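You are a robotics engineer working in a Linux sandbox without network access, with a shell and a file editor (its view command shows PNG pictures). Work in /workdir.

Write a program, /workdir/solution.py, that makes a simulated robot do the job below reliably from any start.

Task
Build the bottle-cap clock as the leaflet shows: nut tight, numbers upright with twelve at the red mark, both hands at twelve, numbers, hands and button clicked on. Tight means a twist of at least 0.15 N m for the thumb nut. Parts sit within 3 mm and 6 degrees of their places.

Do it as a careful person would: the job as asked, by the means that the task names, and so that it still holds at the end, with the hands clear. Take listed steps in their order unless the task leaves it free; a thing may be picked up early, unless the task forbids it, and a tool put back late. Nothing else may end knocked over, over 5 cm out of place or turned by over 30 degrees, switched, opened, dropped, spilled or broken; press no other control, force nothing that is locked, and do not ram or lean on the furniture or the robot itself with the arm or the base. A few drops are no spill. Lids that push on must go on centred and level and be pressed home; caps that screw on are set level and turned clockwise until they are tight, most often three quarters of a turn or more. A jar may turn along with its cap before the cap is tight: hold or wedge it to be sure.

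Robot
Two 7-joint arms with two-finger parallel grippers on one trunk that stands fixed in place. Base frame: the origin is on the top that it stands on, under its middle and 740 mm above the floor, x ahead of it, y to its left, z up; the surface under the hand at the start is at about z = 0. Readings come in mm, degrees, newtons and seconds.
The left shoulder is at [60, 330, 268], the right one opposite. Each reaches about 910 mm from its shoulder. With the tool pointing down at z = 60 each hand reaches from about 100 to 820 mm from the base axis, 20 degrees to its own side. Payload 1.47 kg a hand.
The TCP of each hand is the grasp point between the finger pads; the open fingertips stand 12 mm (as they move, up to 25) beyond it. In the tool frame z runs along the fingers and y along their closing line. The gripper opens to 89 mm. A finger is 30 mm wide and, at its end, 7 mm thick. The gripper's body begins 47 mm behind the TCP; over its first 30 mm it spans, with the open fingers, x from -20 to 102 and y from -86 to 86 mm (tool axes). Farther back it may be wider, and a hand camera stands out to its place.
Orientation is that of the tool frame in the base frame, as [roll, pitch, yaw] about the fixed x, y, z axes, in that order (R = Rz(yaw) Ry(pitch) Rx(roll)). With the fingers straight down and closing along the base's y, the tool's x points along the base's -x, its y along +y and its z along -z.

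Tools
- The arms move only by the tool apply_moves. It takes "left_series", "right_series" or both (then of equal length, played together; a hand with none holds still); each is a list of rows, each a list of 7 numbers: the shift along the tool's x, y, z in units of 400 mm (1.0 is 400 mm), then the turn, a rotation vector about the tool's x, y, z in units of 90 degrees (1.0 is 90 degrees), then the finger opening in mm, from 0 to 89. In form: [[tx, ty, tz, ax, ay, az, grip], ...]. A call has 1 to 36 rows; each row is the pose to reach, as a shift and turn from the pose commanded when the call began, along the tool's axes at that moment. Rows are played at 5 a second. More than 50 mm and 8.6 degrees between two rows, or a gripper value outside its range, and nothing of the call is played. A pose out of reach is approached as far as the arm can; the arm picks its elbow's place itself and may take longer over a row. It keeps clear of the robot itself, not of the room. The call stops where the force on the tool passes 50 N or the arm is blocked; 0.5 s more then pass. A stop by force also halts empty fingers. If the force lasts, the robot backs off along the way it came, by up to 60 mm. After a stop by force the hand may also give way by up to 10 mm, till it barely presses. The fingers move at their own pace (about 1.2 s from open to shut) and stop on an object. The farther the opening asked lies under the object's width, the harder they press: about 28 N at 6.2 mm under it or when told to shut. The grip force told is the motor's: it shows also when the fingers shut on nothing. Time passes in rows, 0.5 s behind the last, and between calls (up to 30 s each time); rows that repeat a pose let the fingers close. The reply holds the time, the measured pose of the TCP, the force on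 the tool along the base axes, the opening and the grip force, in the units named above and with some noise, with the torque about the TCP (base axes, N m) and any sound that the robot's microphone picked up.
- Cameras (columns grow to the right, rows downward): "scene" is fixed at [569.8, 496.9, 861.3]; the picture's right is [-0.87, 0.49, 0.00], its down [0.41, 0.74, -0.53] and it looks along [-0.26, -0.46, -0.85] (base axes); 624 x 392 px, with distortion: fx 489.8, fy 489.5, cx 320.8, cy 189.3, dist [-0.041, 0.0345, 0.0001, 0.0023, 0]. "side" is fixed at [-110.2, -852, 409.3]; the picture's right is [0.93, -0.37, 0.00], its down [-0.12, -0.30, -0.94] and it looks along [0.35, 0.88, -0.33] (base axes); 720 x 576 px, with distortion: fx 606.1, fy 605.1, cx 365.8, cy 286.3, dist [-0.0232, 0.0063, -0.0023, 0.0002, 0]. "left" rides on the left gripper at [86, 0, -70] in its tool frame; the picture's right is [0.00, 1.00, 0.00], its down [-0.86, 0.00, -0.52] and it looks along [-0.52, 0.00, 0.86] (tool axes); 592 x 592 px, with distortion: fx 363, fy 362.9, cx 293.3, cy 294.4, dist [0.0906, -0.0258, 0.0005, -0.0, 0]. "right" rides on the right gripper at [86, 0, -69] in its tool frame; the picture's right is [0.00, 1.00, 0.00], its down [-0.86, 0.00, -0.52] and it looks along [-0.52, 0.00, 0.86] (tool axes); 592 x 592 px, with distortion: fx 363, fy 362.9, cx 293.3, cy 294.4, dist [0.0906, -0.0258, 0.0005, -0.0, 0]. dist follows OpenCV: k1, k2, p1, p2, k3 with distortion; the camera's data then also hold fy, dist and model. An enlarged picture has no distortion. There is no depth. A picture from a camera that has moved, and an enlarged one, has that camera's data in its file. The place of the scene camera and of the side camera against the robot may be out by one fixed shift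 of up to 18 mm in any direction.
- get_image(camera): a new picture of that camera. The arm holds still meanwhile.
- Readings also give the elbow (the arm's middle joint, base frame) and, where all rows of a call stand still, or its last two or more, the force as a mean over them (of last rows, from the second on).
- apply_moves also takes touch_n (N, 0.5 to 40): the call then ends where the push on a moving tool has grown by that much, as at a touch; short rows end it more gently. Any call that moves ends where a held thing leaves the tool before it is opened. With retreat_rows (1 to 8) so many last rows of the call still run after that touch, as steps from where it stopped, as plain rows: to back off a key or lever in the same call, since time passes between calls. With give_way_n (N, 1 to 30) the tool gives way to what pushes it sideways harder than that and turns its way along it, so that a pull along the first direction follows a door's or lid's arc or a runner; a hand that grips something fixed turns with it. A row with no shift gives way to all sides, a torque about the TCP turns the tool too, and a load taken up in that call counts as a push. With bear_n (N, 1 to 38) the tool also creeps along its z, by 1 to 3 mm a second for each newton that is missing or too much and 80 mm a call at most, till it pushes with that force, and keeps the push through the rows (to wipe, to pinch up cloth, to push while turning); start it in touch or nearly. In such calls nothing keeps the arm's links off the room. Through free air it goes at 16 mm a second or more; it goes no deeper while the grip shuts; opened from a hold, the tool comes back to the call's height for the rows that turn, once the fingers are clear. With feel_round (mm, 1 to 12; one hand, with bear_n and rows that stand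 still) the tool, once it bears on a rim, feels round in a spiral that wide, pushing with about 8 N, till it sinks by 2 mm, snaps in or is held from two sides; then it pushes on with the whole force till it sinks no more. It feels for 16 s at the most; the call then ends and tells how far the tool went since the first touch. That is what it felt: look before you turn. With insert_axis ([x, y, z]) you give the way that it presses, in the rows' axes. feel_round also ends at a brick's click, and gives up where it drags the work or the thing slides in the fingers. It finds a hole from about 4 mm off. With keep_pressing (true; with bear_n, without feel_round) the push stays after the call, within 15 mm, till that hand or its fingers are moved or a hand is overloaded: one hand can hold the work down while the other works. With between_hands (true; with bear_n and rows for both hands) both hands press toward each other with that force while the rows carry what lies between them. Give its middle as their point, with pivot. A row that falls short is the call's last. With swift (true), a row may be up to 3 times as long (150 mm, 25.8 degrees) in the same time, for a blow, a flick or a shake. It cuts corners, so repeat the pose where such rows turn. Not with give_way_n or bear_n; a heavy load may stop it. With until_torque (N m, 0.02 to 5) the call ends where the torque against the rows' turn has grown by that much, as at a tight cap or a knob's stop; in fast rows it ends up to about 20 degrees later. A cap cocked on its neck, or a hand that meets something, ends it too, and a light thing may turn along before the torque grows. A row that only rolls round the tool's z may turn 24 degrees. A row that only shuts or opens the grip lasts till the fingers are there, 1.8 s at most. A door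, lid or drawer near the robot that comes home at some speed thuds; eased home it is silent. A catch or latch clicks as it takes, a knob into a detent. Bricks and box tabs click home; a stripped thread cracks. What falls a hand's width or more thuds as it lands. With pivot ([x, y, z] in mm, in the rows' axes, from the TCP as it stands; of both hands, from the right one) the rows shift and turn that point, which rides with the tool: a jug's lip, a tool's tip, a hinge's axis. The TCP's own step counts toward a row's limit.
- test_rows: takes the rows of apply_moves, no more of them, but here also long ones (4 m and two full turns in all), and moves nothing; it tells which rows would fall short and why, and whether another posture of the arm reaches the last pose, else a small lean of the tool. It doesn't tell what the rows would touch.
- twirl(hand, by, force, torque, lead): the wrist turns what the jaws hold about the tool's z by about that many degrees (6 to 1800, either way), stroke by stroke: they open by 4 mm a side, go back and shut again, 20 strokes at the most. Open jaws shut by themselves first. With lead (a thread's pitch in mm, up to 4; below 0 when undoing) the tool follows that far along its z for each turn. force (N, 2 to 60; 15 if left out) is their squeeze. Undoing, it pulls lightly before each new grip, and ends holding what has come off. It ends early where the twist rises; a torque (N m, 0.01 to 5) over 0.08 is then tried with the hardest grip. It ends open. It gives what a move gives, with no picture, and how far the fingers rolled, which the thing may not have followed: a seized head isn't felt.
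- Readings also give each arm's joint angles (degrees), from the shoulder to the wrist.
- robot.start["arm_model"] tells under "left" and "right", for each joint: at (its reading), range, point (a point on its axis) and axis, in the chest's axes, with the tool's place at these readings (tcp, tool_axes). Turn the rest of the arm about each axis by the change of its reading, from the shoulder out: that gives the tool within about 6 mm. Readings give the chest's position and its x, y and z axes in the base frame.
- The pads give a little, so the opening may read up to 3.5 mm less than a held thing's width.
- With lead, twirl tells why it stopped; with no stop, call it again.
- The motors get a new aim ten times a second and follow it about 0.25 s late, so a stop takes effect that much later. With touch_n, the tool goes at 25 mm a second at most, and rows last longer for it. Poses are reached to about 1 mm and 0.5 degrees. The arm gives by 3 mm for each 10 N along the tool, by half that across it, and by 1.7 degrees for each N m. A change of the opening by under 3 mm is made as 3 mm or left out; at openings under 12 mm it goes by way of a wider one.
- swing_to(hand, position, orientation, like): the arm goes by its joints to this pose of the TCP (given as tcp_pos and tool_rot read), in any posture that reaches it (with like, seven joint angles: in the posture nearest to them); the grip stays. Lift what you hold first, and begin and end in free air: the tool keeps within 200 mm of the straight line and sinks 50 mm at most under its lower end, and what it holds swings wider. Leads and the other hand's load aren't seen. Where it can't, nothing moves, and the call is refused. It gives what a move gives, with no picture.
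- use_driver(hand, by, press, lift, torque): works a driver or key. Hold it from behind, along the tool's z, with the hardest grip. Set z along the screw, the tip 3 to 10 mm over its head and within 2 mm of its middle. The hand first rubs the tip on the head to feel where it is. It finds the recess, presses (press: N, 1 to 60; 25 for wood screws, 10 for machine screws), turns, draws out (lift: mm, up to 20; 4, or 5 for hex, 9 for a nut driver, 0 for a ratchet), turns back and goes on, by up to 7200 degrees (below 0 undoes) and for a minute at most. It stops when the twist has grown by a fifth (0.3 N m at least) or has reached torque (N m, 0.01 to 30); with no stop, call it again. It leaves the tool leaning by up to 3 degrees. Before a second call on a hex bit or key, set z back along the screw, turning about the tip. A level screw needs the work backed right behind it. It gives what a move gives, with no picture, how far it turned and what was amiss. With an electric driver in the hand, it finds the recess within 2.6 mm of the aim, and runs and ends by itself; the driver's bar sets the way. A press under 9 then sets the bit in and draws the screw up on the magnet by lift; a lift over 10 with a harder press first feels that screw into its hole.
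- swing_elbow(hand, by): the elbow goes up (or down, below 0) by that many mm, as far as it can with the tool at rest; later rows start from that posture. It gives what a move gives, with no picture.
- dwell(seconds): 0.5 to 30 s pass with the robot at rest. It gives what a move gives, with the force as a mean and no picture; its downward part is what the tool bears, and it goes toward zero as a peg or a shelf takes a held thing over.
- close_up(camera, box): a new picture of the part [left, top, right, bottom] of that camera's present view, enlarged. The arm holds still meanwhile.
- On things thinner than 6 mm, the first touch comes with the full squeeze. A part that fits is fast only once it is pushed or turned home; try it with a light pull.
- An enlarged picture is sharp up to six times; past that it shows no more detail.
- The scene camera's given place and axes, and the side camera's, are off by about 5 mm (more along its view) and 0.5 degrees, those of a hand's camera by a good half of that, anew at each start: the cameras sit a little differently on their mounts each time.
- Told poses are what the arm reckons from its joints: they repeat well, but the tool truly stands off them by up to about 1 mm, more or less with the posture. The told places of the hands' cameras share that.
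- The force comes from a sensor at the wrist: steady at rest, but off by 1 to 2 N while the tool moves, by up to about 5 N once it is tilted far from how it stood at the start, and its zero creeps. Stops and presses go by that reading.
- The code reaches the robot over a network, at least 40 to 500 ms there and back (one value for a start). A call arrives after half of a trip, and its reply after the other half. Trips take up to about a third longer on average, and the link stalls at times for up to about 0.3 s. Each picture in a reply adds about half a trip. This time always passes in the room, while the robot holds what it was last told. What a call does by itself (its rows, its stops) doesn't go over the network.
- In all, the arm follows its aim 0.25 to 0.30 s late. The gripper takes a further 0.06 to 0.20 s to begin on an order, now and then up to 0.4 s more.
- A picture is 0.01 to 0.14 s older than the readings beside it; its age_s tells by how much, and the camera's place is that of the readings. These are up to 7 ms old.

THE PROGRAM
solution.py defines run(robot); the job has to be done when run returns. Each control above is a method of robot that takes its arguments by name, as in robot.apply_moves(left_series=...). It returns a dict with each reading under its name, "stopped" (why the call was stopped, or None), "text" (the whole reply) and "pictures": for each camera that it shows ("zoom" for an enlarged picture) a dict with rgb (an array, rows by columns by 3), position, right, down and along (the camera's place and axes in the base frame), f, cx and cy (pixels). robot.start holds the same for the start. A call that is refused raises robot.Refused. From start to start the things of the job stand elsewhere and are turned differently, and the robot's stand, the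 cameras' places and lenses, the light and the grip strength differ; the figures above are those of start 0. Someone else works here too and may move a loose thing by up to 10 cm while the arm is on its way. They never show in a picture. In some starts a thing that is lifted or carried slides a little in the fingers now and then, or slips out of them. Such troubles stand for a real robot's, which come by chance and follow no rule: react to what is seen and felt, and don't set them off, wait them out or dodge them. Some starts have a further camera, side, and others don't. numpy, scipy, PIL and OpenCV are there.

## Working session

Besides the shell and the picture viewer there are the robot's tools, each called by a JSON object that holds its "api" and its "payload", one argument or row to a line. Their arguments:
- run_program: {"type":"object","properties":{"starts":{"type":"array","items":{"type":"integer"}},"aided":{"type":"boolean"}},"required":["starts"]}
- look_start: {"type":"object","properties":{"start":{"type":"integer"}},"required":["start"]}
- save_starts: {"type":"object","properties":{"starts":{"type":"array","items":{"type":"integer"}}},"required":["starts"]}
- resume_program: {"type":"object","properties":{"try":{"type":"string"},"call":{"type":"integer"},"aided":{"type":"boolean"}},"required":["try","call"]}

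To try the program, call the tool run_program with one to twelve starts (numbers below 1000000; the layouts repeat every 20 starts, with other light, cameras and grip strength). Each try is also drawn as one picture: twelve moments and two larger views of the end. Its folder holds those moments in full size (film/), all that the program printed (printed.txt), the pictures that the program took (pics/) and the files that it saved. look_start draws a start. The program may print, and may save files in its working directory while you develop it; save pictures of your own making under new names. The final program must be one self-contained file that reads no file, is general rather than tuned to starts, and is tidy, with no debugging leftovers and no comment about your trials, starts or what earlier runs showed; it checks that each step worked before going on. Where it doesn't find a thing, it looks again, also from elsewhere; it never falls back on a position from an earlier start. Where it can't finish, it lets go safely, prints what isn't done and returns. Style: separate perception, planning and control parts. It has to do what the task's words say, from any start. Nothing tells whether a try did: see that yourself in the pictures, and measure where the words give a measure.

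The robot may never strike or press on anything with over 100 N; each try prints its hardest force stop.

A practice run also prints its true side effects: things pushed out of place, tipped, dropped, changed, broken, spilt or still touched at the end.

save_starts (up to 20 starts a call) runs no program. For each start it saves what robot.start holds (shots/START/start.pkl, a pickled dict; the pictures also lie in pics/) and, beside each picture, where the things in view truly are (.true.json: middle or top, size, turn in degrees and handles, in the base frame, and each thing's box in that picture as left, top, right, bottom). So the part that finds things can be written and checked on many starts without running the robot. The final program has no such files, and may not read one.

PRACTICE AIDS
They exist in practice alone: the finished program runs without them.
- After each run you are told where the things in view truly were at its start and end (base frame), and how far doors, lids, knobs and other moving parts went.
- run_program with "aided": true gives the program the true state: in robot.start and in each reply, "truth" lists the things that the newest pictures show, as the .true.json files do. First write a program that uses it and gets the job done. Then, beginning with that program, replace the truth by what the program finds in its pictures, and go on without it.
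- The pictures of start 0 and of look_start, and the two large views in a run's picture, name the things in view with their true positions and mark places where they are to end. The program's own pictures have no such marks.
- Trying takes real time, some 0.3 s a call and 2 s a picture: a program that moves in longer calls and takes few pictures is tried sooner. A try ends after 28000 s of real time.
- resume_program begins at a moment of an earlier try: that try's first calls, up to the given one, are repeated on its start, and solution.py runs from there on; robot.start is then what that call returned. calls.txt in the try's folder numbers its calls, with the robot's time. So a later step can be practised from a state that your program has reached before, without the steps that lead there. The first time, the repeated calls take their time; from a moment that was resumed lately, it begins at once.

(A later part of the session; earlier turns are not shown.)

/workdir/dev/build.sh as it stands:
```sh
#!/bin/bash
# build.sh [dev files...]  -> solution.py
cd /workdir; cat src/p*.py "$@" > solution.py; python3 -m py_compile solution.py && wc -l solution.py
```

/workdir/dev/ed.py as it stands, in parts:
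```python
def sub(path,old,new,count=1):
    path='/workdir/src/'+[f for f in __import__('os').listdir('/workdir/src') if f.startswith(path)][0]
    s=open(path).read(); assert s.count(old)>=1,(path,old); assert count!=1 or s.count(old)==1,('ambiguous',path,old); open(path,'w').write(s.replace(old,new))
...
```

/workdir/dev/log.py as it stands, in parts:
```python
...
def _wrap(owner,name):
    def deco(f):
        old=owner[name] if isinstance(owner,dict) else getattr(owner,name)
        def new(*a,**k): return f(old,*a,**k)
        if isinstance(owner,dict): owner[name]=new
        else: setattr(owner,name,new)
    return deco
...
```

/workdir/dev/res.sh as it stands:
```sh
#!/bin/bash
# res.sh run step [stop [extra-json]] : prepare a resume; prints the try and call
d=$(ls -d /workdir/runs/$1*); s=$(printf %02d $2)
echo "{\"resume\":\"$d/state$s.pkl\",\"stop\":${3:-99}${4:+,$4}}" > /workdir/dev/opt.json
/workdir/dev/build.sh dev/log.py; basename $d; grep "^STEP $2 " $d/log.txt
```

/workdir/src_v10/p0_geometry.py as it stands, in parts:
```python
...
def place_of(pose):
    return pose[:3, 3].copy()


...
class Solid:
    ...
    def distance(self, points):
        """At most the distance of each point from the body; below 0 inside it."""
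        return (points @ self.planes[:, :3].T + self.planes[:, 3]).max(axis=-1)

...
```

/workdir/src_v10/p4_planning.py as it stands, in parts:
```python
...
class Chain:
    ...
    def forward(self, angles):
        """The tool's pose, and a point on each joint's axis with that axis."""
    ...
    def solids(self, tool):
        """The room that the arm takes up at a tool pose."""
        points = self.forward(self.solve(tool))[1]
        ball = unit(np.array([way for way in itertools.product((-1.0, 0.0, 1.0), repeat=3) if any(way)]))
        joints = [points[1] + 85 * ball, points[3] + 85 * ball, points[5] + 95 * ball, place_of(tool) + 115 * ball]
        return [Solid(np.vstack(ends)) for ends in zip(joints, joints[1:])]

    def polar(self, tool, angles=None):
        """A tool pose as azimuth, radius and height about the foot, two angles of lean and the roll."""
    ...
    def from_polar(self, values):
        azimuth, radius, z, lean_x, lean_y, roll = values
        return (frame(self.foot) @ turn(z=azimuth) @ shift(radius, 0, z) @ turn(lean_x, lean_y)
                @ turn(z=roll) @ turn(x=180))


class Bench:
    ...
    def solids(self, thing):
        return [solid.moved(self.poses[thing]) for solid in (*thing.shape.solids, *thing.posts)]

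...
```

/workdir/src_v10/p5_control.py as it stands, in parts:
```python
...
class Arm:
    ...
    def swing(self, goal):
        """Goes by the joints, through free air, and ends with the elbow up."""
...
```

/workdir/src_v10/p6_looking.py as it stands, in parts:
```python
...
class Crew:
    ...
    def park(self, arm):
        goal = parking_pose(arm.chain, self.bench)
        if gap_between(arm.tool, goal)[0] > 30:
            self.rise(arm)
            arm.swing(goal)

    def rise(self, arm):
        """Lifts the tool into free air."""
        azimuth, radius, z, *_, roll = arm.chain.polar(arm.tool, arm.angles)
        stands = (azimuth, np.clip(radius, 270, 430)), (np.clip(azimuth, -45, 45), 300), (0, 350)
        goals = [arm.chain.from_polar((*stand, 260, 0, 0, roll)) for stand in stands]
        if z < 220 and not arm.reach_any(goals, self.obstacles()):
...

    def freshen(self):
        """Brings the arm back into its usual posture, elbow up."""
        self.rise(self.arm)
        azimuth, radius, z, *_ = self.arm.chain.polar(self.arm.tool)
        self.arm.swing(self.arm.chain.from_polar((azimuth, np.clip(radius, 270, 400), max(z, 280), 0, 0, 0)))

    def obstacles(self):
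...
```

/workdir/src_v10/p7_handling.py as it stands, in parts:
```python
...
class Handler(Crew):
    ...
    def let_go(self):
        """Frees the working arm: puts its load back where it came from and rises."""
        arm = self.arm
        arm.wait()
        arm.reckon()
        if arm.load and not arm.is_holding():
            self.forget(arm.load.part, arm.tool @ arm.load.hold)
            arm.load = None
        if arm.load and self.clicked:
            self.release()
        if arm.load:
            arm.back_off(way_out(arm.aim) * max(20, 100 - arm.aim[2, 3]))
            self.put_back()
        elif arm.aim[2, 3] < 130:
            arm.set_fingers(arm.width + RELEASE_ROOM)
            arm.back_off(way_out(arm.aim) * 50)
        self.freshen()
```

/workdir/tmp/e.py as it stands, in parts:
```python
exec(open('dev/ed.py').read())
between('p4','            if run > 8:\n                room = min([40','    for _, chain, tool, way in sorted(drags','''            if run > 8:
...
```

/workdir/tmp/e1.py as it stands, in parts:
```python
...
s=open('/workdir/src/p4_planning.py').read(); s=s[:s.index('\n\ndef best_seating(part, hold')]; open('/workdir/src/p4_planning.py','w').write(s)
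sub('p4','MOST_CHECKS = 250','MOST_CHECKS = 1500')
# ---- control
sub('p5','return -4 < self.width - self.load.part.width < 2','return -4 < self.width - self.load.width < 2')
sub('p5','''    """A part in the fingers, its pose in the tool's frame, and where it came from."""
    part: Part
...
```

View /workdir/runs/066_start203/film.png

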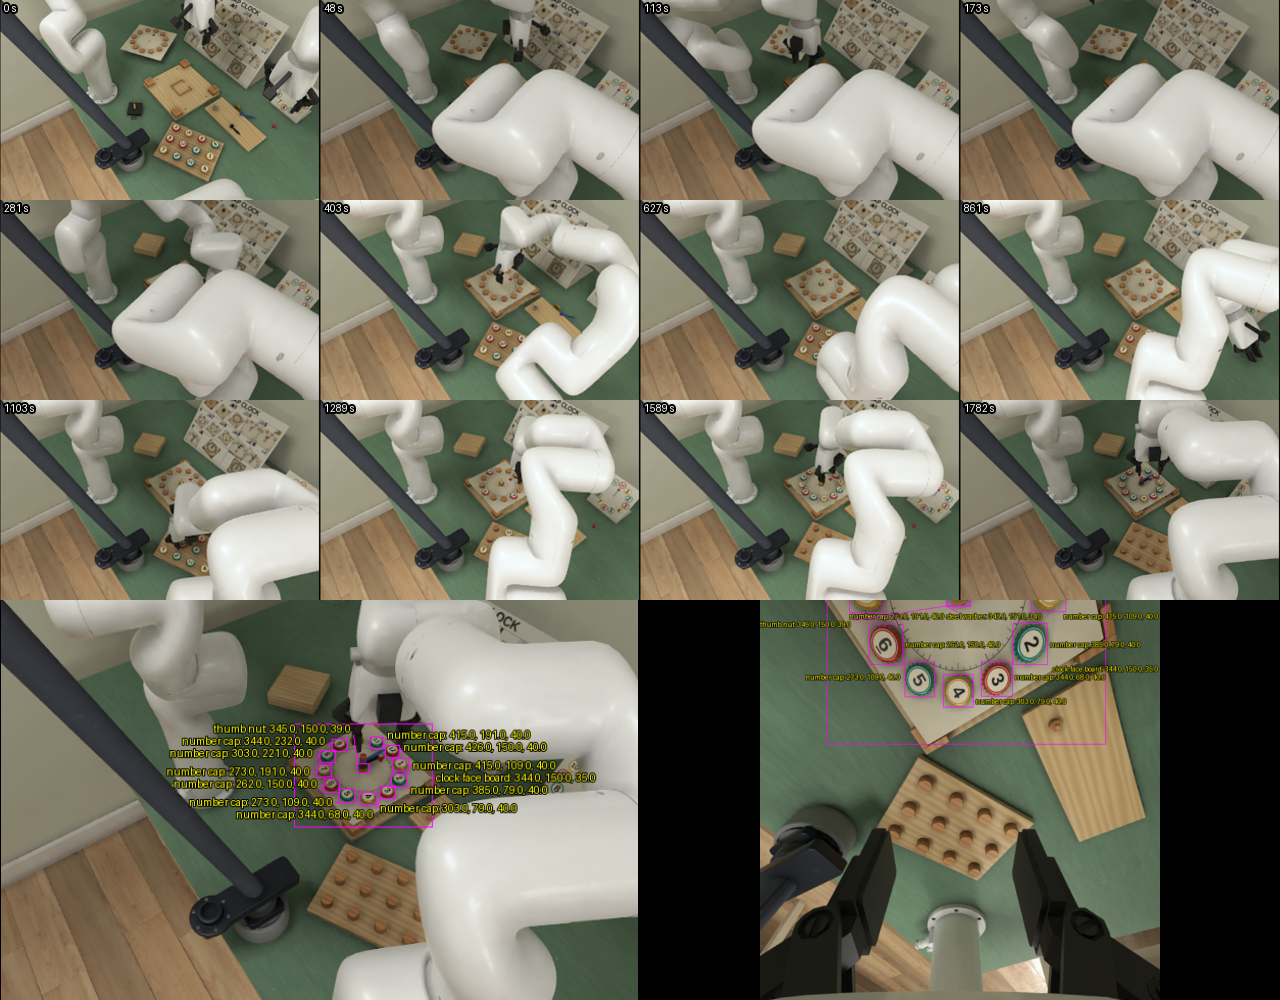

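```bash
cd /workdir; tail -32 runs/066_start203/log.txt | cut -c1-220; sed -n 1,80p dev/log.py
```

```text
  agree dial [221] [342.94, 149.76, 27.78, 0.13, 0.07] 0.97
  offset button [1.04, 0.22, 0.29, 0.15]
    view 222 r #1055
  refine button v [222] [344.12, 150.46, 66.13, 1.57, 0.17] d [0.25, 0.14, 0.35, 0.09, -0.03, 1.28] shown 1.0
  offset button [0.29, 0.35, 0.1, 1.44]
  offset button [0.29, 0.35, 0.1, 1.44]
STEP 21 new after call 1055 real 1615
 > look_over
    r #1057 1777.0 [345.9, 156.2, 164.2, 59.5, 0.1] w 60.4 F [0.3, -0.6, 0.4]
    view 223 r #1058
  agree dial [223] [342.92, 149.8, 27.76, 0.1, 0.1] 0.99
    view 224 r #1059
  refine cap 12 v [224] [424.96, 150.48, 37.51, 0.02, 0.36] d [-0.43, 0.25, -0.12, 0.0, -0.0, 0.05] shown 1.0
  refine cap 3 v [224] [343.35, 68.13, 37.03, 0.45, 0.31] d [0.1, -0.02, -0.58, 0.0, -0.0, 0.53] shown 1.0
  refine cap 6 v [224] [261.17, 149.83, 37.07, 0.43, 0.21] d [-0.11, -0.43, -0.28, 0.0, -0.0, 0.08] shown 0.98
  refine cap 9 v [224] [343.21, 231.93, 37.73, 0.14, 0.24] d [0.46, -0.69, -0.15, -0.0, 0.0, -0.05] shown 1.0
  refine cap 1 v [224] [414.25, 109.22, 36.86, 0.41, 0.3] d [-0.04, 0.13, -0.44, 0.0, -0.0, 0.23] shown 1.0
  refine cap 4 v [224] [302.13, 78.62, 36.61, 0.45, 0.14] d [-0.36, -0.18, -0.4, 0.0, -0.0, 0.15] shown 0.96
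  refine cap 7 v [224] [272.13, 190.84, 37.13, 0.19, 0.19] d [0.33, 0.26, -0.38, 0.0, -0.0, 0.01] shown 1.0
  refine cap 10 v [224] [383.99, 221.09, 37.21, 0.5, 0.35] d [-0.27, 0.07, -0.18, 0.0, -0.0, 0.22] shown 1.0
  refine cap 2 v [224] [384.28, 78.97, 36.68, 0.44, 0.09] d [-0.19, -0.35, -0.44, 0.0, -0.0, 0.11] shown 1.0
  refine cap 5 v [224] [272.36, 109.0, 37.27, -0.38, 0.1] d [-0.03, -0.22, -0.56, -0.0, 0.0, -0.21] shown 1.0
  refine cap 8 v [224] [302.18, 220.9, 37.29, -0.21, 0.22] d [-0.09, -0.14, -0.2, -0.0, 0.0, -0.1] shown 1.0
  refine cap 11 v [224] [413.95, 191.27, 37.47, 0.07, 0.27] d [0.17, -0.19, -0.08, -0.0, -0.0, 0.04] shown 1.0
  refine hour hand v [224] [343.79, 149.97, 45.77, 0.55, 0.04] d [-0.06, -0.2, -0.05, 0.0, -0.0, 0.43] shown 0.97
  refine minute hand v [224] [344.24, 150.94, 57.48, -0.45, 0.82] d [-0.01, 0.02, -0.05, -0.0, 0.0, -0.03] shown 0.88
  refine button v [224] [344.12, 150.49, 65.88, 2.08, 0.2] d [0.03, 0.0, -0.23, 0.0, -0.0, 0.55] shown 0.85
    r #1061 1782.1 [277.9, 40.5, 259.4, 59.5, 0.1] w 60.4 F [0.2, -0.4, 0.2]
    REFUSED swing_to it found no way there; nothing moved
PRINT While clearing the hands: it found no way there; nothing moved.
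PRINT The clock is built.
real 1621.84 calls 1062 views 224


# ---- development logging (not part of the final program) ----
import pickle as _pk, time as _tm, traceback as _tb, os as _os, json as _js, builtins as _bi
_LOG=open('log.txt','a'); _N=[0]; _T0=_tm.time(); _CALLS=[0]; _LASTV=[None]
def L(*a):
    _bi.print(*[np.round(x,2).tolist() if isinstance(x,np.ndarray) else (round(float(x),2) if isinstance(x,(float,np.floating)) else x) for x in a],file=_LOG,flush=True)
def print(*a): L('PRINT',*a); _bi.print(*a)
def P6(p): return None if p is None else np.r_[place_of(p),yaw_of(p),tilt_of(p)]
def _wrap(owner,name):
    def deco(f):
        old=owner[name] if isinstance(owner,dict) else getattr(owner,name)
        def new(*a,**k): return f(old,*a,**k)
        if isinstance(owner,dict): owner[name]=new
        else: setattr(owner,name,new)
    return deco
_G=globals()
@_wrap(Arm,'note')
def _(old,self,reply):
    old(self,reply)
    extra=[l for l in reply['text'].split('\n') if not l.startswith(('left_','right_','chest','time_s')) and 'joints allow' not in l and l.strip() and not l.startswith('truth')]
    if reply is not self.robot.start: L('   ',self.side[0],'#%d'%_CALLS[0],reply['time_s'],np.r_[place_of(self.tool),yaw_of(self.tool),180-tilt_of(self.tool)].round(1),'w',self.width,'F',self.force,*[e.replace('; the commanded pose now lies on the row\'s line, as far along as the tool got','').replace('the force on the tool changed by as much as was asked','TOUCH')[:330] for e in extra])
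@_wrap(Arm,'look')
def _(old,self,point=None,size=None):
    v=old(self,point,size); _N[0]+=1; v.n=_N[0]
    _pk.dump(dict(rgb=v.rgb.astype(np.uint8),f=v.focal,cx=v.centre[0],cy=v.centre[1],position=v.told[:3,3],right=v.told[:3,0],down=v.told[:3,1],along=v.told[:3,2],tcp=place_of(v.tool),R=v.tool[:3,:3],w=self.width,offset=self.lens.offset,cast=self.lens.cast,side=self.side),open(f'v{v.n:03d}.pkl','wb'))
    L('    view',v.n,self.side[0],'#%d'%_CALLS[0]); _LASTV[0]=v
    return v
@_wrap(Arm,'rehearse')
def _(old,self,poses):
    r=old(self,poses)
    if 'fall short' in r: L('    cannot play',P6(poses[-1]),re.sub(r'row [0-9, ]+ \(|; it does with.*','',r.replace('\n',' '))[:200])
    return r
@_wrap(_G,'pose_in_fingers')
def _(old,view,part,guess,middle):
    _QUIET[0]=1
    try: pose,shown=old(view,part,guess,middle)
    finally: _QUIET[0]=0
    d=six_of(inverse(view.tool)@pose@inverse(guess)@view.tool); m=carry(inverse(view.tool),middle)
    L('  held' if length(d[3:])<3.5 else '  SLID',part.name,'v',view.n,P6(pose),'tool d',np.r_[carry(motion(d),m)-m,d[3:]],'shown',shown)
    SHOW(view,[(part.shape,pose)]+([(part.label,pose)] if part.label else []))
    return pose,shown
def SHOW(v,items,tag=''):
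    im=np.clip(v.rgb[:,:,::-1]*1.2,0,255).astype(np.uint8).copy()
    for shape,pose in items:
        for q in edges_in_sight(v,shape,pose,(),False)[1]: cv2.circle(im,(int(q[0]*16),int(q[1]*16)),14,(255,0,255),-1,cv2.LINE_AA,4)
    cv2.imwrite(f'o{getattr(v,"n",0):03d}{tag}.jpg',im)
_QUIET=[0]; _CAL=[0]
@_wrap(_G,'refine')
def _(old,views,part,guess,spread,reach,others=()):
    pose,shown=old(views,part,guess,spread,reach,others)
    if not _QUIET[0]:
        L('  refine',part.name,'v',[getattr(v,'n',0) for v in views],P6(pose),'d',six_of(inverse(guess)@pose),'shown',shown)
        if len(views)==1: SHOW(views[0],[(part.shape,pose)]+([(part.label,pose)] if part.label else []))
    return pose,shown
@_wrap(_G,'pose_near')
def _(old,views,part,*a):
    _QUIET[0]=1; t=_tm.process_time()
    try: pose=old(views,part,*a); shown=pose is not None and refine(views,part,pose,(.1,)*6,0.4,a[2])[1]
    finally: _QUIET[0]=0
    L('  near',part.name,[v.n for v in views],P6(pose),'shown',shown,'cpu',_tm.process_time()-t)
    for v in views: SHOW(v,[(part.shape,pose)] if pose is not None else [])
    return pose
@_wrap(_G,'agreement')
def _(old,views,shape,pose,paint=None,others=()):
    r=old(views,shape,pose,paint,others)
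    name={id(CRADLE.shape):'cradle',id(DIAL.shape):'dial',id(SHAFT):'shaft',id(POSTS):'posts'}.get(id(shape))
    if name and not _QUIET[0] and not _CAL[0]:
        L('  agree',name,[getattr(v,'n',0) for v in views],P6(pose),r)
        for v in views: SHOW(v,[(shape,pose)])
    return r
@_wrap(_G,'calibrate')
def _(old,views,*a):
    _CAL[0]=1; r=old(views,*a); _CAL[0]=0; L('  lens',six_of(views[0].lens.offset),views[0].lens.cast); return r
@_wrap(_G,'find_large')
def _(old,views,thing,*a):
    r=old(views,thing,*a); L('  large',thing.name,P6(r)); return r
@_wrap(_G,'read_tray')
def _(old,view,tray):
    r=old(view,tray); L('  tray',P6(tray),{c.number:P6(p).round().tolist()[:4] for c,p in r.items()}); SHOW(view,[(TRAY.shape,tray)]+[(c.label,p) for c,p in r.items()]); return r
```

```bash
cd /workdir; sed -n 1,12p src/p4_planning.py; sed -n 108,272p src/p4_planning.py; sed -n 288,560p src/p4_planning.py
```

```text
# ---------------------------------------------------------------------------
# Planning: what an arm reaches, what is in the way, and how to take a part
# ---------------------------------------------------------------------------

GRASP_ROOM, RELEASE_ROOM = 8.0, 4.0
LIFT, HOVER, HEADROOM = 14.0, 35.0, 15.0
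WALL_GAP = 70.0  # A wall may stand this close beyond the table's left end.
MOST_CHECKS = 1500


        solids = [solid for part in alike for solid in self.solids(part)]
        if MOVEMENT in self.fitted:
            solids += [solid.moved(self.poses[MOVEMENT]) for solid in SHAFT.solids]
        if DIAL in self.poses and paint == "red":
            solids.append(prism(RED_MARK[:, :2], (DIAL_FACE - 1, DIAL_FACE)).moved(self.poses[DIAL]))
        return self.robot + self.papers + solids

    def lookalikes(self, part):
        """For the part's paint and for its label, the solids in which that may show without being the part."""
        return {paint: self.showing(paint, part) for paint in [part.paint] + ["label"] * bool(part.label)}

    def on_board(self, without):
        """The solids of all that is known to be coloured on the board's face."""
        return self.solids(DIAL)[1:] + [solid for paint in ("red", "yellow", "teal") for solid in self.showing(paint, without)]

    def lies_on(self, thing, point):
        return thing.shape.solids[0].distance(carry(inverse(self.poses[thing]), point) * (1, 1, 0) + UP) < 0

    def move(self, thing, pose):
        """Takes a new pose for a thing; what is fitted to the board or lies on the tray moves along."""
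        change, riders = pose @ inverse(self.poses[thing]), self.fitted if thing is DIAL else []
        if thing is TRAY:
            riders = [cap for cap in CAPS if cap in self.poses and self.lies_on(TRAY, place_of(self.poses[cap]))]
        self.poses.update({rider: change @ self.poses[rider] for rider in riders})
        self.poses[thing] = pose

    def way_off_robot(self, part, pose):
        """A level shift that takes a part away from a column of the robot, if it stands right beside one."""
        cloud = part_cloud(part).moved(shift(z=2) @ pose)
        column = min(self.robot, key=lambda solid: solid.distance(cloud.points).min())
        away = unit((place_of(pose) - column.corners.mean(axis=0)) * (1, 1, 0))
        wanted = 25 - column.distance(cloud.points).min()
        others = [solid for solid in self.obstacles(part) if solid is not column]
        return away * (wanted > 0 and max(0, cloud.free_run(others, away, 1, wanted + 3)))

    def way_from_under(self, part, pose, fingers):
        """A level shift that draws a part out from under anything that it would lift along, such as the rim of a cap."""
        near = [solid for solid in self.obstacles(part) if solid.distance(place_of(pose)) < 120]
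        cloud = part_cloud(part).moved(shift(z=1.5) @ pose)
        roofs = [solid for solid in near if solid.low[2] > cloud.points[:, 2].min()]
        rising = np.vstack([cloud.points + z * UP for z in np.arange(0, LIFT, 3)])

        def is_free(way, margin):
            return all(solid.distance(rising + way).min() > margin for solid in roofs)

        if is_free(0, 0.5):
            return np.zeros(3)
        ways, margin = [], min(cloud.clearance(near), 0) - 0.5
        for way in map(heading, range(0, 360, 10)):
            most = min(cloud.free_run(near, way, margin, 50), fingers.moved(shift(z=1)).free_run(near, way, 0.5, 50))
            ways += itertools.islice((run * way for run in np.arange(3, most + 1, 3) if is_free(run * way, 2)), 1)
        return min(ways, key=length, default=np.zeros(3))

    def seat(self, part):
        """The pose in which the part is to end; the board's lies halfway between the cradle's middle and the shaft."""
        base = self.poses[CRADLE if part in (MOVEMENT, DIAL) else DIAL]
        if part is MOVEMENT:
            x, y = 0, 0
        elif part.number:
            x, y, _ = peg_place(part.number)
        else:
            x, y, _ = carry(inverse(base) @ self.poses[MOVEMENT], (0, 0, 45)) * (0.5 if part is DIAL else 1)
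        return base @ shift(x, y, SEATS[part].height)

    def free_spots(self, part, point, count=3):
        """Places on the bare table with room for the part and the fingers: near a point, roomy and not close to the robot."""
        places, spots = np.reshape(self.bare_spots, (-1, 3)), []
        room = np.min([solid.distance(places + 5 * UP) for solid in self.obstacles(part)], axis=0)
        cramped = np.maximum(220 - np.min([column.distance(places + 5 * UP) for column in self.robot], axis=0), 0)
        order = np.argsort(np.linalg.norm(places - point, axis=1) - 1.5 * np.minimum(room, 110) + 5 * cramped)
        for place in places[order[room[order] > 40 + part.size / 3]]:
            if len(spots) < count and all(length(place - other) > 70 for other in spots):
                spots.append(place)
        return spots


@dataclass
class Cloud:
    """Points on a moving thing, each with the room that it needs."""
    points: np.ndarray
    radii: np.ndarray

    @staticmethod
    def around(solids, step, radius):
        points = np.vstack([solid.skin(step) for solid in solids])
        return Cloud(points, np.full(len(points), float(radius)))

    def moved(self, pose):
        return Cloud(carry(pose, self.points), self.radii)

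    def __add__(self, other):
        return Cloud(np.vstack([self.points, other.points]), np.r_[self.radii, other.radii])

    def clearance(self, obstacles, enough=12.0):
        """The least distance to the table and the obstacles, up to enough."""
        least = min(enough, (self.points[:, 2] - self.radii).min())
        low = self.points - (self.radii + enough)[:, None]
        high = self.points + (self.radii + enough)[:, None]
        lowest, highest = low.min(axis=0), high.max(axis=0)
        for solid in obstacles:
            if np.all(solid.low < highest) and np.all(solid.high > lowest):
                near = np.flatnonzero(low[:, 2] < solid.high[2])
                near = near[np.all((low[near] < solid.high) & (high[near] > solid.low), axis=1)]
                if len(near):
                    least = min(least, (solid.distance(self.points[near]) - self.radii[near]).min())
        return least

    def room_below(self, obstacles, margin):
        """How far the points can sink and still keep a margin."""
        depth = 0.0
        for _ in range(8):
            step = self.moved(shift(z=-depth)).clearance(obstacles, 40) - margin
            if step < 1:
                break
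            depth += step
        return depth

    def free_run(self, obstacles, way, margin, most):
        """How far, up to most, the points can move along a way and still keep a margin; below 0 if they lack it now."""
        runs = np.arange(0, most + 3.5, 3)
        return next((run for run in runs if self.moved(frame(run * way)).clearance(obstacles, 2) < margin), runs[-1]) - 3


@functools.lru_cache(maxsize=None)
def finger_cloud(opening, room=0):
    """The fingers at an opening, and opened by room from there."""
    clouds = [Cloud.around(finger_solids(width, fingertip(opening)), 2.5, 0) for width in {opening, opening + room}]
    cloud = functools.reduce(Cloud.__add__, clouds)
    behind = fingertip(opening) - cloud.points[:, 2]
    keep = (behind < 12) | (np.arange(len(behind)) % 5 == 0)
    return Cloud(cloud.points[keep], np.interp(behind[keep], (12, 30), (0, 4)))


@functools.lru_cache(maxsize=None)
def body_cloud(opening):
    return Cloud.around(body_solids(opening), 12, 8)


def hand_cloud(opening):
    return finger_cloud(opening) + body_cloud(opening)


@functools.lru_cache(maxsize=None)
def part_cloud(part):
    return Cloud.around(part.shape.solids, max(2.0, np.ptp(part.corners) / 25), 0)


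def arm_fits(chain, tool, opening, obstacles):
    """Whether the arm can hold the tool there with its body, wrist and forearm clear."""
    obstacles = [*obstacles, *chain.neighbour]
    if body_cloud(round(opening)).moved(tool).clearance(obstacles) < 0:
        return False
    angles = chain.solve(tool)
    if angles is None:
        return False
    points = chain.forward(angles)[1]
    forearm = Cloud(np.linspace(points[3], points[5], 8), np.full(8, 62.0))
    return forearm.clearance([solid for solid in obstacles if solid.distance(chain.foot + UP) > 0]) >= 0


def tool_fits(chain, tool, opening, obstacles):
    return (finger_cloud(round(opening)).moved(tool).clearance(obstacles) > 8
            and arm_fits(chain, tool, opening, obstacles))


def vantages(arm, point, height, wanted_roll, visited, obstacles):
    """Yields tool poses near a roll, each unlike the others, that show the point from a side not yet visited."""
    chain, (ahead, _, behind) = arm.chain, place_of(arm.mount)
    azimuth, stands, offered = bearing(point - chain.foot), [], []

    def sight(tool):
        return unit(place_of(tool @ arm.mount) - point)

    for roll, lean, slant in itertools.product(range(-150, 151, 15), (0, -15, 15, -30, 30), (25, 10, 35)):
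        tool = (pointing_down(point, azimuth + roll, lean)
                @ shift(x=(height - behind) * math.tan(math.radians(slant)) - ahead, z=-height))
        alike = sum(max(0, 0.5 - length(sight(tool) - sight(other))) for other in visited)
        stands.append((abs(roll - wanted_roll) / 60 + abs(slant - 25) / 30 + strain(chain, tool) + 8 * alike, tool))
    for _, tool in sorted(stands, key=lambda stand: stand[0])[:200]:
        if all(wrists_apart(tool, other) for other in offered) and tool_fits(chain, tool, arm.opening, obstacles):
            offered.append(tool)
            yield tool


def wrists_apart(tool, other):
    return length(carry(tool, (0, 0, -250)) - carry(other, (0, 0, -250))) > 35


def routes(chain, start, angles, goal, cloud, obstacles, low=False):
    """Clear ways between two tool poses, the low ones first: up, round the arm's foot and down.

    If low is asked for, the first way follows the tops of what it passes over.
    """
    obstacles = [*obstacles, *chain.neighbour]
    first, last = chain.polar(start, angles), chain.polar(goal, chain.solve(goal))
    change = np.abs(last - first)
    count = max(1, math.ceil(max(change[0] * max(first[1], last[1]) / 1400, change[1] / 25, *(change[3:] / 8))))
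    wanted = min(10, *(cloud.moved(pose).clearance(obstacles) - 1 for pose in (start, goal)))
    line, top = np.linspace(first, last, 2 * count + 1), max(first[2], last[2])
    heights = [np.minimum(line[:, 2] + 80, top), line[:, 2]] + [top + rise for rise in (0, 20, 45, 80, 130, 200)]
    bulges = (0, 0), (0, -60), (0, 60), (15, 0), (-15, 0), (30, -30), (-30, -30)
    for height, bulge in itertools.product(heights[0 if change[2] > 20 else 2:], bulges):
        way = line.copy()
        way[:, 2] = height
        way[:, :2] += np.outer(np.sin(np.linspace(0, math.pi, len(way))), bulge)
        poses = [chain.from_polar(values) for values in way]
        if all(cloud.moved(pose).clearance(obstacles) >= wanted for pose in poses):
            if low:
                dips = np.array([cloud.moved(pose).room_below(obstacles, HEADROOM) for pose in poses])
                dips = ndimage.minimum_filter1d(dips, 5)
                dips[[0, -1]] = np.minimum(dips, way[:, 2] - line[:, 2])[[0, -1]]
                yield [shift(z=-dip) @ pose for dip, pose in zip(dips[::2], poses[::2])] + [goal]
                low = False
            yield poses[::2] + [goal]


@dataclass
class Plan:
    """How to move a part: the grip, the tool's pose on the part, where that is to end, and the room to open."""
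    chain: Chain
    grip: Grip
    grasp: np.ndarray
    target: np.ndarray
    room: float


def grasp_on(grip, hold, lean, aside=0.0, depth=0.0):
    """The tool's pose on a part; the middle of the band lies aside on the pads and depth behind their tips."""
    return (hold @ shift(z=np.mean(grip.band)) @ turn(x=180) @ turn(y=lean)
            @ shift(x=-aside, z=depth - fingertip(grip.width)))


@functools.lru_cache(maxsize=None)
def seatings(grip, lean):
    """Places for a part on the pads as (cost, aside, depth), those that hold it best first."""
    if grip.by_corners:
        return [(0.0, -math.copysign(PAD_HALF_WIDTH, lean), 3.0)] if 15 < abs(lean) < 35 else []
    line = np.linspace((0, 0, grip.band[0]), (0, 0, grip.band[1]), 12)
    options = []
    for aside, depth in itertools.product((0, -5, 5, -9, 9, -11.5, 11.5, -14, 14), np.arange(-1, 8, 0.5)):
        x, _, z = carry(inverse(grasp_on(grip, np.eye(4), lean, aside, depth)), line).T
        inside = np.minimum(PAD_HALF_WIDTH - np.abs(x), fingertip(grip.width) - z)
        held = np.clip(inside / 2.5, 0, 1).mean()
        if held > 0.35:
            options.append((2 * (1 - held) + 0.03 * abs(aside) + 0.02 * depth, aside, depth))
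    return sorted(options)


def fixed_targets(part, seat):
    """The poses in which a part is let go in its seat."""
    poses = [shift(z=SEATS[part].drop) @ seat @ spin for spin in turns(part.period)]
    return lambda chain, grasp: [(0, pose, 0) for pose in poses]


def resting_targets(part, spots, tilt, leeway, most_drop):
    """Poses in which a part can be let go over one of the spots, within leeway of a tilt."""
    corners, middle, body = part.corners, part.middle, body_cloud(round(part.width + GRASP_ROOM))

    def targets(chain, grasp):
        options = []
        for lean in range(-70, 71, 5):
            pose = pointing_down((0, 0, 0), 0, lean) @ inverse(grasp)
            if abs(tilt_of(pose) - tilt) <= leeway:
                pose = shift(*-carry(pose, middle)[:2], -carry(pose, corners)[:, 2].min()) @ pose
                drop = max(0, 2 - body.moved(pose @ grasp).clearance(()))
                if drop <= most_drop:
                    options.append((abs(tilt_of(pose) - tilt) / 8 + drop / 3, lean, shift(z=drop) @ pose, most_drop - drop))
        options.sort(key=lambda option: option[0] + lean_strain(abs(option[1])))
        return [(cost + 0.2 * rank, frame(spot) @ turn(z=bearing(spot - chain.foot) + roll) @ pose, slack)
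                for cost, _, pose, slack in options[:5] for rank, spot in enumerate(spots) for roll in (0, 90, -90, 150)]

    return targets


def ways_to_rest(part, tilt):
    """How a part at this tilt may be set down, as (tilt, leeway, most drop), the best way first.

    What can't be set upright in one go is laid on its side, and what lies in
    a corner is at least brought into the open.
    """
    ways = [(0, part.topple, 3)]
    if tilt > 105 and not part.number:
        ways.append((90, 12, 14))
    if tilt > 60:
        ways += [(0, part.topple, 40), (0, part.topple, 72), (90 if tilt < 135 and not part.number else 180, 30, 3)]
    return ways


def plan_moves(chains, part, source, targets, obstacles, most_effort):
    """Yields plans for taking a part from its source to one of the targets, the best first.

    targets(chain, grasp) lists (cost, pose of the part, how much higher it may be let go).
    The first chain is preferred. Candidates are only checked in full at the head of the queue.
    """
    queue, order, checked = [], itertools.count(), 0
    spaces = {grip: Space(part, grip, obstacles) for grip in part.grips}
    holds = [(grip, hold) for grip in part.grips for hold in grip.holds]
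    for chain, (grip, hold), lean in itertools.product(chains, holds, range(-180, 180, 10)):
        effort = strain(chain, source @ grasp_on(grip, hold, lean)) + 0.7 * (chain is not chains[0])
        if effort < most_effort:
            queue.append((effort + grip.cost + hindrance(part, hold), next(order), (chain, grip, hold, lean, None)))
    heapq.heapify(queue)
    while queue:
        cost, _, entry = heapq.heappop(queue)
        if isinstance(entry, Plan):
            if has_route(entry, part, source, obstacles):
                yield entry
            elif checked > MOST_CHECKS:
                return
            checked += 50
            continue
        chain, grip, hold, lean, target = entry
        grasp, space, raised = grasp_on(grip, hold, lean), spaces[grip], shift(z=grip.graze) @ source
        if target is None:
            options = targets(chain, grasp)
            if options and space.best_seating(chain, hold, lean, raised):
                for extra, *target in options:
                    extra += strain(chain, target[0] @ grasp)
                    heapq.heappush(queue, (cost + extra, next(order), (chain, grip, hold, lean, target)))
        elif checked < MOST_CHECKS:
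            checked += 1
            best = space.best_seating(chain, hold, lean, raised, *target)
            if best:
                heapq.heappush(queue, (cost + best[0] - 1.0, next(order), best[1]))


def has_route(plan, part, source, obstacles):
    start, goal = (shift(z=height) @ pose @ plan.grasp for height, pose in ((LIFT, source), (HOVER, plan.target)))
    cloud = hand_cloud(round(plan.grip.width)) + part_cloud(part).moved(inverse(plan.grasp))
    return any(routes(plan.chain, start, plan.chain.solve(start), goal, cloud, obstacles))


def plan_drags(chains, part, pose, obstacles):
    """Yields ways to draw a part along with the shut fingers on its top, as (chain, tool, shift), the best first."""
    body = part.shape.solids[0].moved(pose)
    middle = body.corners.mean(axis=0)
    top = middle + UP * next(rise for rise in np.arange(0, 99, 0.25) if body.distance(middle + (rise + 1) * UP) > 0)
    near = [solid for solid in obstacles if solid.distance(top) < 150]
    sliding, drags = part_cloud(part).moved(shift(z=1.5) @ pose), []
    walls = [solid for solid in near if solid.high[2] > sliding.points[:, 2].min()]
    margin = min(sliding.clearance(near), 0) - 1
    touches = [top] + [top + part.width / 3 * heading(angle) for angle in range(0, 360, 45)]
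    for sector in range(0, 360, 15):
        runs = {angle: sliding.free_run(near, heading(angle), margin, 60) for angle in (sector, sector - 5, sector + 5)}
        angle = max(runs, key=runs.get)
        for touch, spin, lean in itertools.product(touches, (0, 90, 180, 270), (0, 30)):
            tool = pointing_down(touch, angle + spin, lean) @ shift(15 * bool(lean), 0, -fingertip(0))
            fingers = finger_cloud(0).moved(tool)
            run = fingers.free_run(near, heading(angle), 0, runs[angle]) if runs[angle] > 8 else 0
            if run > 8:
                ways = np.outer(np.arange(9, run + 1, 3), heading(angle))
                rooms = np.min([np.full(len(ways), 40), *(solid.distance(middle + ways) for solid in walls)], axis=0)
                gains = rooms + np.linalg.norm(ways, axis=1) / 8
                cost = length(touch - top) / 8 - gains.max() / 2 - 2 * fingers.clearance(near, 1)
                drags += [(cost + strain(chain, tool), chain, tool, ways[gains.argmax()]) for chain in chains]
    for _, chain, tool, way in sorted(drags, key=lambda drag: drag[0]):
        if all(arm_fits(chain, frame(step) @ tool, 0, obstacles) for step in (HOVER * UP, 0 * way, way)):
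            yield chain, tool, way


class Space:
    """The room that the obstacles leave to a hand that holds a part; answers are kept."""

    def __init__(self, part, grip, obstacles):
        self.part, self.grip, self.obstacles = part, grip, obstacles
        self.width, self.answers = round(grip.width), {}
        self.tips = np.array([(x, y * self.width / 2, fingertip(self.width)) for x in (-16, 16) for y in (-1, 1)])
        self.body = np.vstack([solid.corners for solid in body_solids(self.width + GRASP_ROOM)])

    def recall(self, question, pose, decimals, work_out):
        key = question, (np.round(pose[:3] * (20, 20, 20, 1), decimals) + 0.0).tobytes()
        if key not in self.answers:
            self.answers[key] = work_out()
        return self.answers[key]

    def admits(self, chain, tool):
        """Whether the arm fits in there and on its way up from there."""
        return self.recall(chain, tool, 0, lambda: all(
            arm_fits(chain, shift(z=z) @ tool, self.width + GRASP_ROOM, self.obstacles) for z in (0, HOVER + 15)))

    def spare(self, tool, room):
        """How far the fingers stay from everything, shut or opened by room."""
        near = self.recall(None, frame(place_of(tool) / 20), 0, lambda: [
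            solid for solid in self.obstacles if solid.distance(place_of(tool)) < 130])
        return self.recall(room, tool, 1, lambda: finger_cloud(self.width, room).moved(tool).clearance(near, 1.5))

    def shortfall(self, tool):
        """By how much the hand has to be raised to keep clear of the table."""
        return max(0.0, *(margin - carry(tool, points)[:, 2].min() for points, margin in ((self.tips, 1), (self.body, 9))))

    def best_seating(self, chain, hold, lean, source, target=None, slack=0.0):
        """The plan with the firmest grasp that is clear at the source and at the target, with its cost; or None."""
        grip, best, ends = self.grip, None, [source] + [target] * (target is not None)
        if not all(self.admits(chain, pose @ grasp_on(grip, hold, lean)) for pose in ends):
            return None
        middle = carry(hold, (0, 0, np.mean(grip.band)))
        own = [solid for solid in self.part.shape.solids if 0 < solid.distance(middle) < 60]
        for cost, aside, depth in seatings(grip, lean):
            if best and (cost >= best[0] or target is None):
                break
            grasp = grasp_on(grip, hold, lean, aside, depth)
            rise = self.shortfall(ends[-1] @ grasp)
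            if rise > slack or self.shortfall(source @ grasp) > 0 or (best and cost + rise / 3 >= best[0]):
                continue
            poses = [*ends[:-1], shift(z=rise + 0.5 * bool(rise)) @ ends[-1]]
            spare = min(self.spare(pose @ grasp, RELEASE_ROOM) for pose in poses)
            fingers = carry(grasp, finger_cloud(self.width, RELEASE_ROOM).points)
            if spare < 0.7 or any(solid.distance(fingers).min() < 0.7 for solid in own):
                continue
            if all(self.admits(chain, pose @ grasp) for pose in poses):
                for extra, room in ((0, GRASP_ROOM), (0.5, RELEASE_ROOM)):
                    least = min(spare, self.spare(source @ grasp, room))
                    total = cost + extra + rise / 3 + 0.8 * (1.5 - least)
                    if least >= 0.7 and (best is None or total < best[0]):
                        best = total, Plan(chain, grip, grasp, poses[-1], room)
        return best


def strain(chain, tool):
    """A cost for tool poses that lean, roll far, or lie near the ends of the arm's reach or near the other arm."""
    offset = place_of(tool) - chain.foot
    roll = abs(wrap(yaw_of(tool) - bearing(offset)))
    radius = length(offset[:2])
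    lean = math.degrees(math.acos(min(1.0, max(-1.0, -tool[2, 2]))))
    from_other = length((place_of(tool) - 200 * tool[:3, 2] - chain.foot * (1, -1, 0))[:2])
    return (lean_strain(lean) + 0.3 * (roll / 180) ** 2 + max(radius - 620, 250 - radius, 0) / 150
            + max(260 - from_other, 0) / 40)


def lean_strain(lean):
    return lean / 15 + (max(lean - 40, 0) / 20) ** 2


def hindrance(part, hold):
    """A cost for holds in which the camera sees little of a hand's blade."""
    return 0.3 * abs(hold[1, 0]) if part in HANDS else 0
```

```bash
cd /workdir; sed -n 80,205p dev/log.py | cut -c1-240
```

```text
    r=old(view,tray); L('  tray',P6(tray),{c.number:P6(p).round().tolist()[:4] for c,p in r.items()}); SHOW(view,[(TRAY.shape,tray)]+[(c.label,p) for c,p in r.items()]); return r
@_wrap(Handler,'plan')
def _(old,self,part,*a):
    t=_tm.process_time(); r=old(self,part,*a); s=self.bench.poses[part]
    tl=lambda p: np.r_[place_of(p),yaw_of(p),180-tilt_of(p)].round(1)
    L('  plan',part.name,*(('L' if r.chain.foot[1]>0 else 'R','grasp',tl(s@r.grasp),'to',tl(r.target@r.grasp),'part',P6(r.target),'room',r.room,'hold',place_of(inverse(r.grasp))) if r else ('NONE',)),'cpu',_tm.process_time()-t); return r
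@_wrap(Builder,'offset')
def _(old,self,part):
    r=old(self,part)
    if r[0]<20: L('  offset',part.name,np.array(r))
    return r
for _n in ('take','insert','tighten','aim','touch_top','press_home','confirm','let_go','search','locate','set_down','check_load','measure_shaft','look_over','put_aside','read_caps','make_room','drag'):
    if hasattr(Builder,_n):
        @_wrap(Builder,_n)
        def _(old,self,*a,_n=_n):
            L(' >',_n,*[x.name if isinstance(x,Thing) else x for x in a if isinstance(x,Thing) or (isinstance(x,np.ndarray) and x.ndim==1)]); return old(self,*a)
class _Proxy:
    def __init__(s,robot): s._r=robot; s.start=robot.start; s.Refused=robot.Refused
    def __getattr__(s,name):
        f=getattr(s._r,name)
        def call(**k):
            _CALLS[0]+=1
            try: s.last=f(**k)
            except s.Refused as e: L('    REFUSED',name,str(e)[:300]); raise
            return s.last
        return call
def _kit(): return {t.name:t for t in (CRADLE,STRIP,TRAY,*LEAFLET)}
class _Pk(_pk.Pickler):
    def persistent_id(s,o):
        if isinstance(o,Thing): return o.name
        if isinstance(o,_Proxy): return '@robot'
def _save(b,i):
    for v in b.overviews: v._paints={}
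    _Pk(open(f'state{i:02d}.pkl','wb')).dump(dict(b=b.__dict__,i=i,calls=_CALLS[0]))
def _load(path,robot):
    class U(_pk.Unpickler):
        def persistent_load(s,k): return robot if k=='@robot' else _kit()[k]
        def find_class(s,m,n): return _G[n] if n in _G and isinstance(_G[n],type) and not m.startswith(('numpy','scipy')) else super().find_class(m,n)
    return U(open(path,'rb')).load()
class _Pk2(_Pk):
    def reducer_override(s,o):
        if isinstance(o,type) and _G.get(o.__name__) is o and o.__module__==Arm.__module__: return (_bi.eval,('__KIT__["%s"]'%o.__name__,))
        return NotImplemented
_bi.__KIT__=_G; _Pk=_Pk2
_STATE=[None]; _OPT=_js.load(open('/workdir/dev/opt.json')) if _os.path.exists('/workdir/dev/opt.json') else {}
@_wrap(Builder,'__init__')
def _(old,self,robot):
    if 'left' in robot.start.get('pictures',{}): return old(self,robot)
    st=_STATE[0]=_load(_OPT['resume'],robot); self.__dict__.update(st['b']); _CALLS[0]=st['calls']
    for k,v in _OPT.get('attrs',{}).items(): self.__dict__.setdefault(k,eval(v))
    if 'sync' in _OPT:
        robot.last=r=robot.dwell(seconds=0.5)
        for a in self.arms.values(): a.note(r); a.reckon(); a.opening=min(a.width,89.0)
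        self.arm=self.arms[_OPT['sync']]
    if 'exec' in _OPT: exec(_OPT['exec'],_G,dict(self=self,K=_kit()))
@_wrap(Builder,'steps')
def _(old,self):
    for i,step in enumerate(old(self)):
        if _STATE[0] and i<_OPT.get('from',_STATE[0]['i']) or i in _OPT.get('skip',()): continue
        if i>=_OPT.get('stop',99): return
        L('STEP',i,getattr(step,'__name__',None) or step.args[0].name,'after call',_CALLS[0],'real',round(_tm.time()-_T0))
        try: _save(self,i)
        except Exception: L(_tb.format_exc())
        yield step
@_wrap(_G,'run')
def _(old,robot):
    try: old(_Proxy(robot))
    except Exception: L(_tb.format_exc()); _bi.print(_tb.format_exc()[-600:])
    L('real',_tm.time()-_T0,'calls',_CALLS[0],'views',_N[0])
@_wrap(Builder,'__init__')
def _(old,self,robot):
    old(self,robot)
    for k,v in list(self.last_seen.items()):
        if np.shape(v)==(3,): self.last_seen[k]=frame(v)
    if not hasattr(self.bench,'back_row'):
        self.bench.back_row=box((BACK_ROW + 15, TABLE_X[1] + 100), TABLE_Y, (0, 230)); self.bench.stands=[s for s in self.bench.stands if abs(s.high[2]-28)>1e-6]
    if not hasattr(self.bench,'wall'): self.bench.set_ends(*table_ends(self.overviews))
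    for c,o in itertools.permutations(self.chains):
        if not hasattr(c,'neighbour'): c.neighbour=o.solids(parking_pose(o,self.bench))
    _RNG[0]=np.random.default_rng(int(abs(sum(robot.start['left_joint angles']))*10)+_OPT.get('seed',0))
    for part in LEAFLET:
        for pat,spec in _OPT.get('drops',{}).items():
            if re.fullmatch(pat,part.name) and _RNG[0].random()<spec[0]: _DROP[part]=list(_RNG[0].uniform(*spec[1:3],size=spec[3] if len(spec)>3 else 1).round(2))
    if _DROP: L('DROPS',{p.name:list(map(float,v)) for p,v in _DROP.items()})
@_wrap(_G,'hand_on_shaft')
def _(old,view,part,seat,others):
    _QUIET[0]=1
    try: pose,shown=old(view,part,seat,others)
    finally: _QUIET[0]=0
    L('  onshaft',part.name,'v',view.n,P6(inverse(seat)@pose),'shown',shown); SHOW(view,[(part.shape,pose)])
    return pose,shown

_DROP={}; _RNG=[None]; _INS=[0]; _BLD=[None]
@_wrap(Builder,'insert')
def _(old,self,*a):
    _INS[0]=1; _BLD[0]=self
    try: return old(self,*a)
    finally: _INS[0]=0
@_wrap(Arm,'follow')
def _(old,self,way,pace=40.0):
    if self.load and _DROP.get(self.load.part) and _INS[0] and length((place_of(way[-1])-place_of(self.aim))[:2])>60:
        f=_DROP[self.load.part].pop(); _BLD[0].setbacks_reset=True; steps=subdivide([self.aim,*way],pace)[:34]
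        d=np.cumsum([length(place_of(b)-place_of(a)) for a,b in zip([self.aim]+steps,steps)])
        k=int(np.searchsorted(d,f*d[-1])); steps=steps[:k+3]; steps+=steps[-1:]*2
        while gap_between(self.aim,steps[-1])[1]>165: steps.pop()
        rows=self.rows(steps); k=max(0,min(k-1,len(steps)-3))
        for r in list(rows.values())[0][k:]: r[6]=min(89,self.load.width+8)
        L('INJECT',self.load.part.name,'at',carry(steps[k]@self.load.hold,self.load.part.middle))
        self.note(self.robot.apply_moves(**rows)); self.reckon(); self.set_fingers(self.opening)
        raise Trouble('INJECTED drop')
    return old(self,way,pace)
@_wrap(Builder,'carry_out')
def _(old,self,step):
    try: return old(self,step)
    except Trouble as e:
        if not _OPT.get('drops') or not hasattr(step,'args') or step.args[0] in (MOVEMENT,DIAL): raise
        L('PRINT SKIPPED',step.args[0].name,str(e)); self.let_go()
def _view_get(self): return {**{k:v for k,v in self.__dict__.items() if k not in ('smooth','_paints')},'rgb':self.rgb.astype(np.uint8)}
def _view_set(self,d):
    self.__dict__.update(d); self.rgb=self.rgb.astype(np.float32); self.smooth=cv2.GaussianBlur(self.rgb,(0,0),1.0); self._paints={}
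View.__getstate__=_view_get; View.__setstate__=_view_set
```

```bash
cd /workdir; cat dev/ed.py; python3 - <<'E'
exec(open('dev/ed.py').read())
sub('p6','''            self.rise(arm)
            arm.swing(goal)

    def rise''','''            self.rise(arm)
            try:
                arm.swing(goal)
            except arm.robot.Refused:
                self.freshen(arm)
                arm.swing(goal)

    def rise''')
sub('p6','''    def freshen(self):
        """Brings the arm back into its usual posture, elbow up."""
        self.rise(self.arm)
        azimuth, radius, z, *_ = self.arm.chain.polar(self.arm.tool)
        self.arm.swing(self.arm.chain.from_polar((azimuth, np.clip(radius, 270, 400), max(z, 280), 0, 0, 0)))
''','''    def freshen(self, arm):
        """Brings an arm back into its usual posture, elbow up."""
        self.rise(arm)
        azimuth, radius, z, *_ = arm.chain.polar(arm.tool)
        arm.swing(arm.chain.from_polar((azimuth, np.clip(radius, 270, 400), max(z, 280), 0, 0, 0)))
''')
sub('p7','self.freshen()','self.freshen(arm)')
sub('p8','self.freshen()','self.freshen(arm)')
E
grep -n freshen src/*.py
cat >> dev/log.py <<'E'
@_wrap(Builder,'__init__')
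def _(old,self,robot):
    old(self,robot); _BLD[0]=self
@_wrap(Arm,'note')
def _(old,self,reply):
    old(self,reply); b=_BLD[0]
    if b is not None and 'left_joint angles' in reply:
        p=self.chain.forward(self.angles)[1]; links=np.vstack([np.linspace(p[1],p[3],8)[3:],np.linspace(p[3],p[5],8)])
        be=b.bench; groups=dict(paper=be.papers,back=[be.back_row],wall=[be.wall],rest=[s for t in be.poses for s in be.solids(t)]+be.stands)
        open('links.txt','a').write(_js.dumps(dict(c=_CALLS[0],side=self.side,q=self.angles.tolist(),elbow=p[3].round().tolist(),tcp=place_of(self.tool).round().tolist(),low=float(links[:,2].min().round()),**{k:float(round(min([s.distance(links).min() for s in v],default=999))) for k,v in groups.items()}))+'\n')
E
dev/res.sh 066_start203 21
```

```text
def sub(path,old,new,count=1):
    path='/workdir/src/'+[f for f in __import__('os').listdir('/workdir/src') if f.startswith(path)][0]
    s=open(path).read(); assert s.count(old)>=1,(path,old); assert count!=1 or s.count(old)==1,('ambiguous',path,old); open(path,'w').write(s.replace(old,new))
def between(path,start,end,new):
    path='/workdir/src/'+[f for f in __import__('os').listdir('/workdir/src') if f.startswith(path)][0]
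    s=open(path).read(); assert s.count(start)==1,(start,s.count(start)); a=s.index(start); b=s.index(end,a+len(start)) if end else len(s); open(path,'w').write(s[:a]+new+s[b:])
src/p6_looking.py:63:                self.freshen(arm)
src/p6_looking.py:74:    def freshen(self, arm):
src/p7_handling.py:261:        self.freshen(arm)
src/p8_job.py:134:                self.freshen(arm)
3013 solution.py
066_start203
STEP 21 new after call 1055 real 1615
```

{"api": "resume_program", "payload": {
  "try": "066_start203",
  "call": 1055
}}

```text
start 203: the program ran to its end; ended at 1788 s after 8 calls; force stops 0; side effects: none; picture: runs/067_start203/film.png
truly, at the start (base frame, mm): clock movement middle [117.0, 162.0, 29.0], turned 140.0 degrees; clock face board middle [390.0, 461.0, 42.0], turned -58.0 degrees; steel washer middle [386.0, -19.0, 21.0], turned -90.0 degrees; number cap middle [108.0, -52.0, 26.0], turned -51.0 degrees; number cap middle [131.0, -98.0, 26.0], turned -88.0 degrees; number cap middle [155.0, -144.0, 26.0], turned -58.0 degrees; number cap middle [179.0, -190.0, 26.0], turned -33.0 degrees; number cap middle [154.0, -28.0, 26.0], turned -73.0 degrees; number cap middle [178.0, -74.0, 26.0], turned -45.0 degrees; number cap middle [201.0, -120.0, 26.0], turned -95.0 degrees; number cap middle [225.0, -167.0, 26.0], turned -55.0 degrees; number cap middle [200.0, -4.0, 26.0], turned -78.0 degrees; number cap middle [224.0, -50.0, 26.0], turned -39.0 degrees; number cap middle [248.0, -97.0, 26.0], turned -69.0 degrees; number cap middle [271.0, -143.0, 26.0], turned -28.0 degrees; thumb nut middle [467.0, -65.0, 11.0], turned -84.0 degrees
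truly, at the end (base frame, mm): clock movement middle [357.0, 150.0, 41.0], turned -90.0 degrees; clock face board middle [344.0, 150.0, 35.0], turned -90.0 degrees; steel washer middle [345.0, 151.0, 34.0], turned -68.0 degrees; number cap middle [273.0, 191.0, 40.0], turned -90.0 degrees; number cap middle [385.0, 79.0, 40.0], turned -90.0 degrees; number cap middle [415.0, 191.0, 40.0], turned -90.0 degrees; number cap middle [303.0, 79.0, 40.0], turned -90.0 degrees; number cap middle [344.0, 232.0, 40.0], turned -90.0 degrees; number cap middle [426.0, 150.0, 40.0], turned -90.0 degrees; number cap middle [273.0, 109.0, 40.0], turned -91.0 degrees; number cap middle [415.0, 109.0, 40.0], turned -90.0 degrees; number cap middle [344.0, 68.0, 40.0], turned -90.0 degrees; number cap middle [385.0, 221.0, 40.0], turned -90.0 degrees; number cap middle [262.0, 150.0, 40.0], turned -90.0 degrees; number cap middle [303.0, 221.0, 40.0], turned -90.0 degrees; thumb nut middle [345.0, 150.0, 39.0], turned -112.0 degrees
The clock is built.
```

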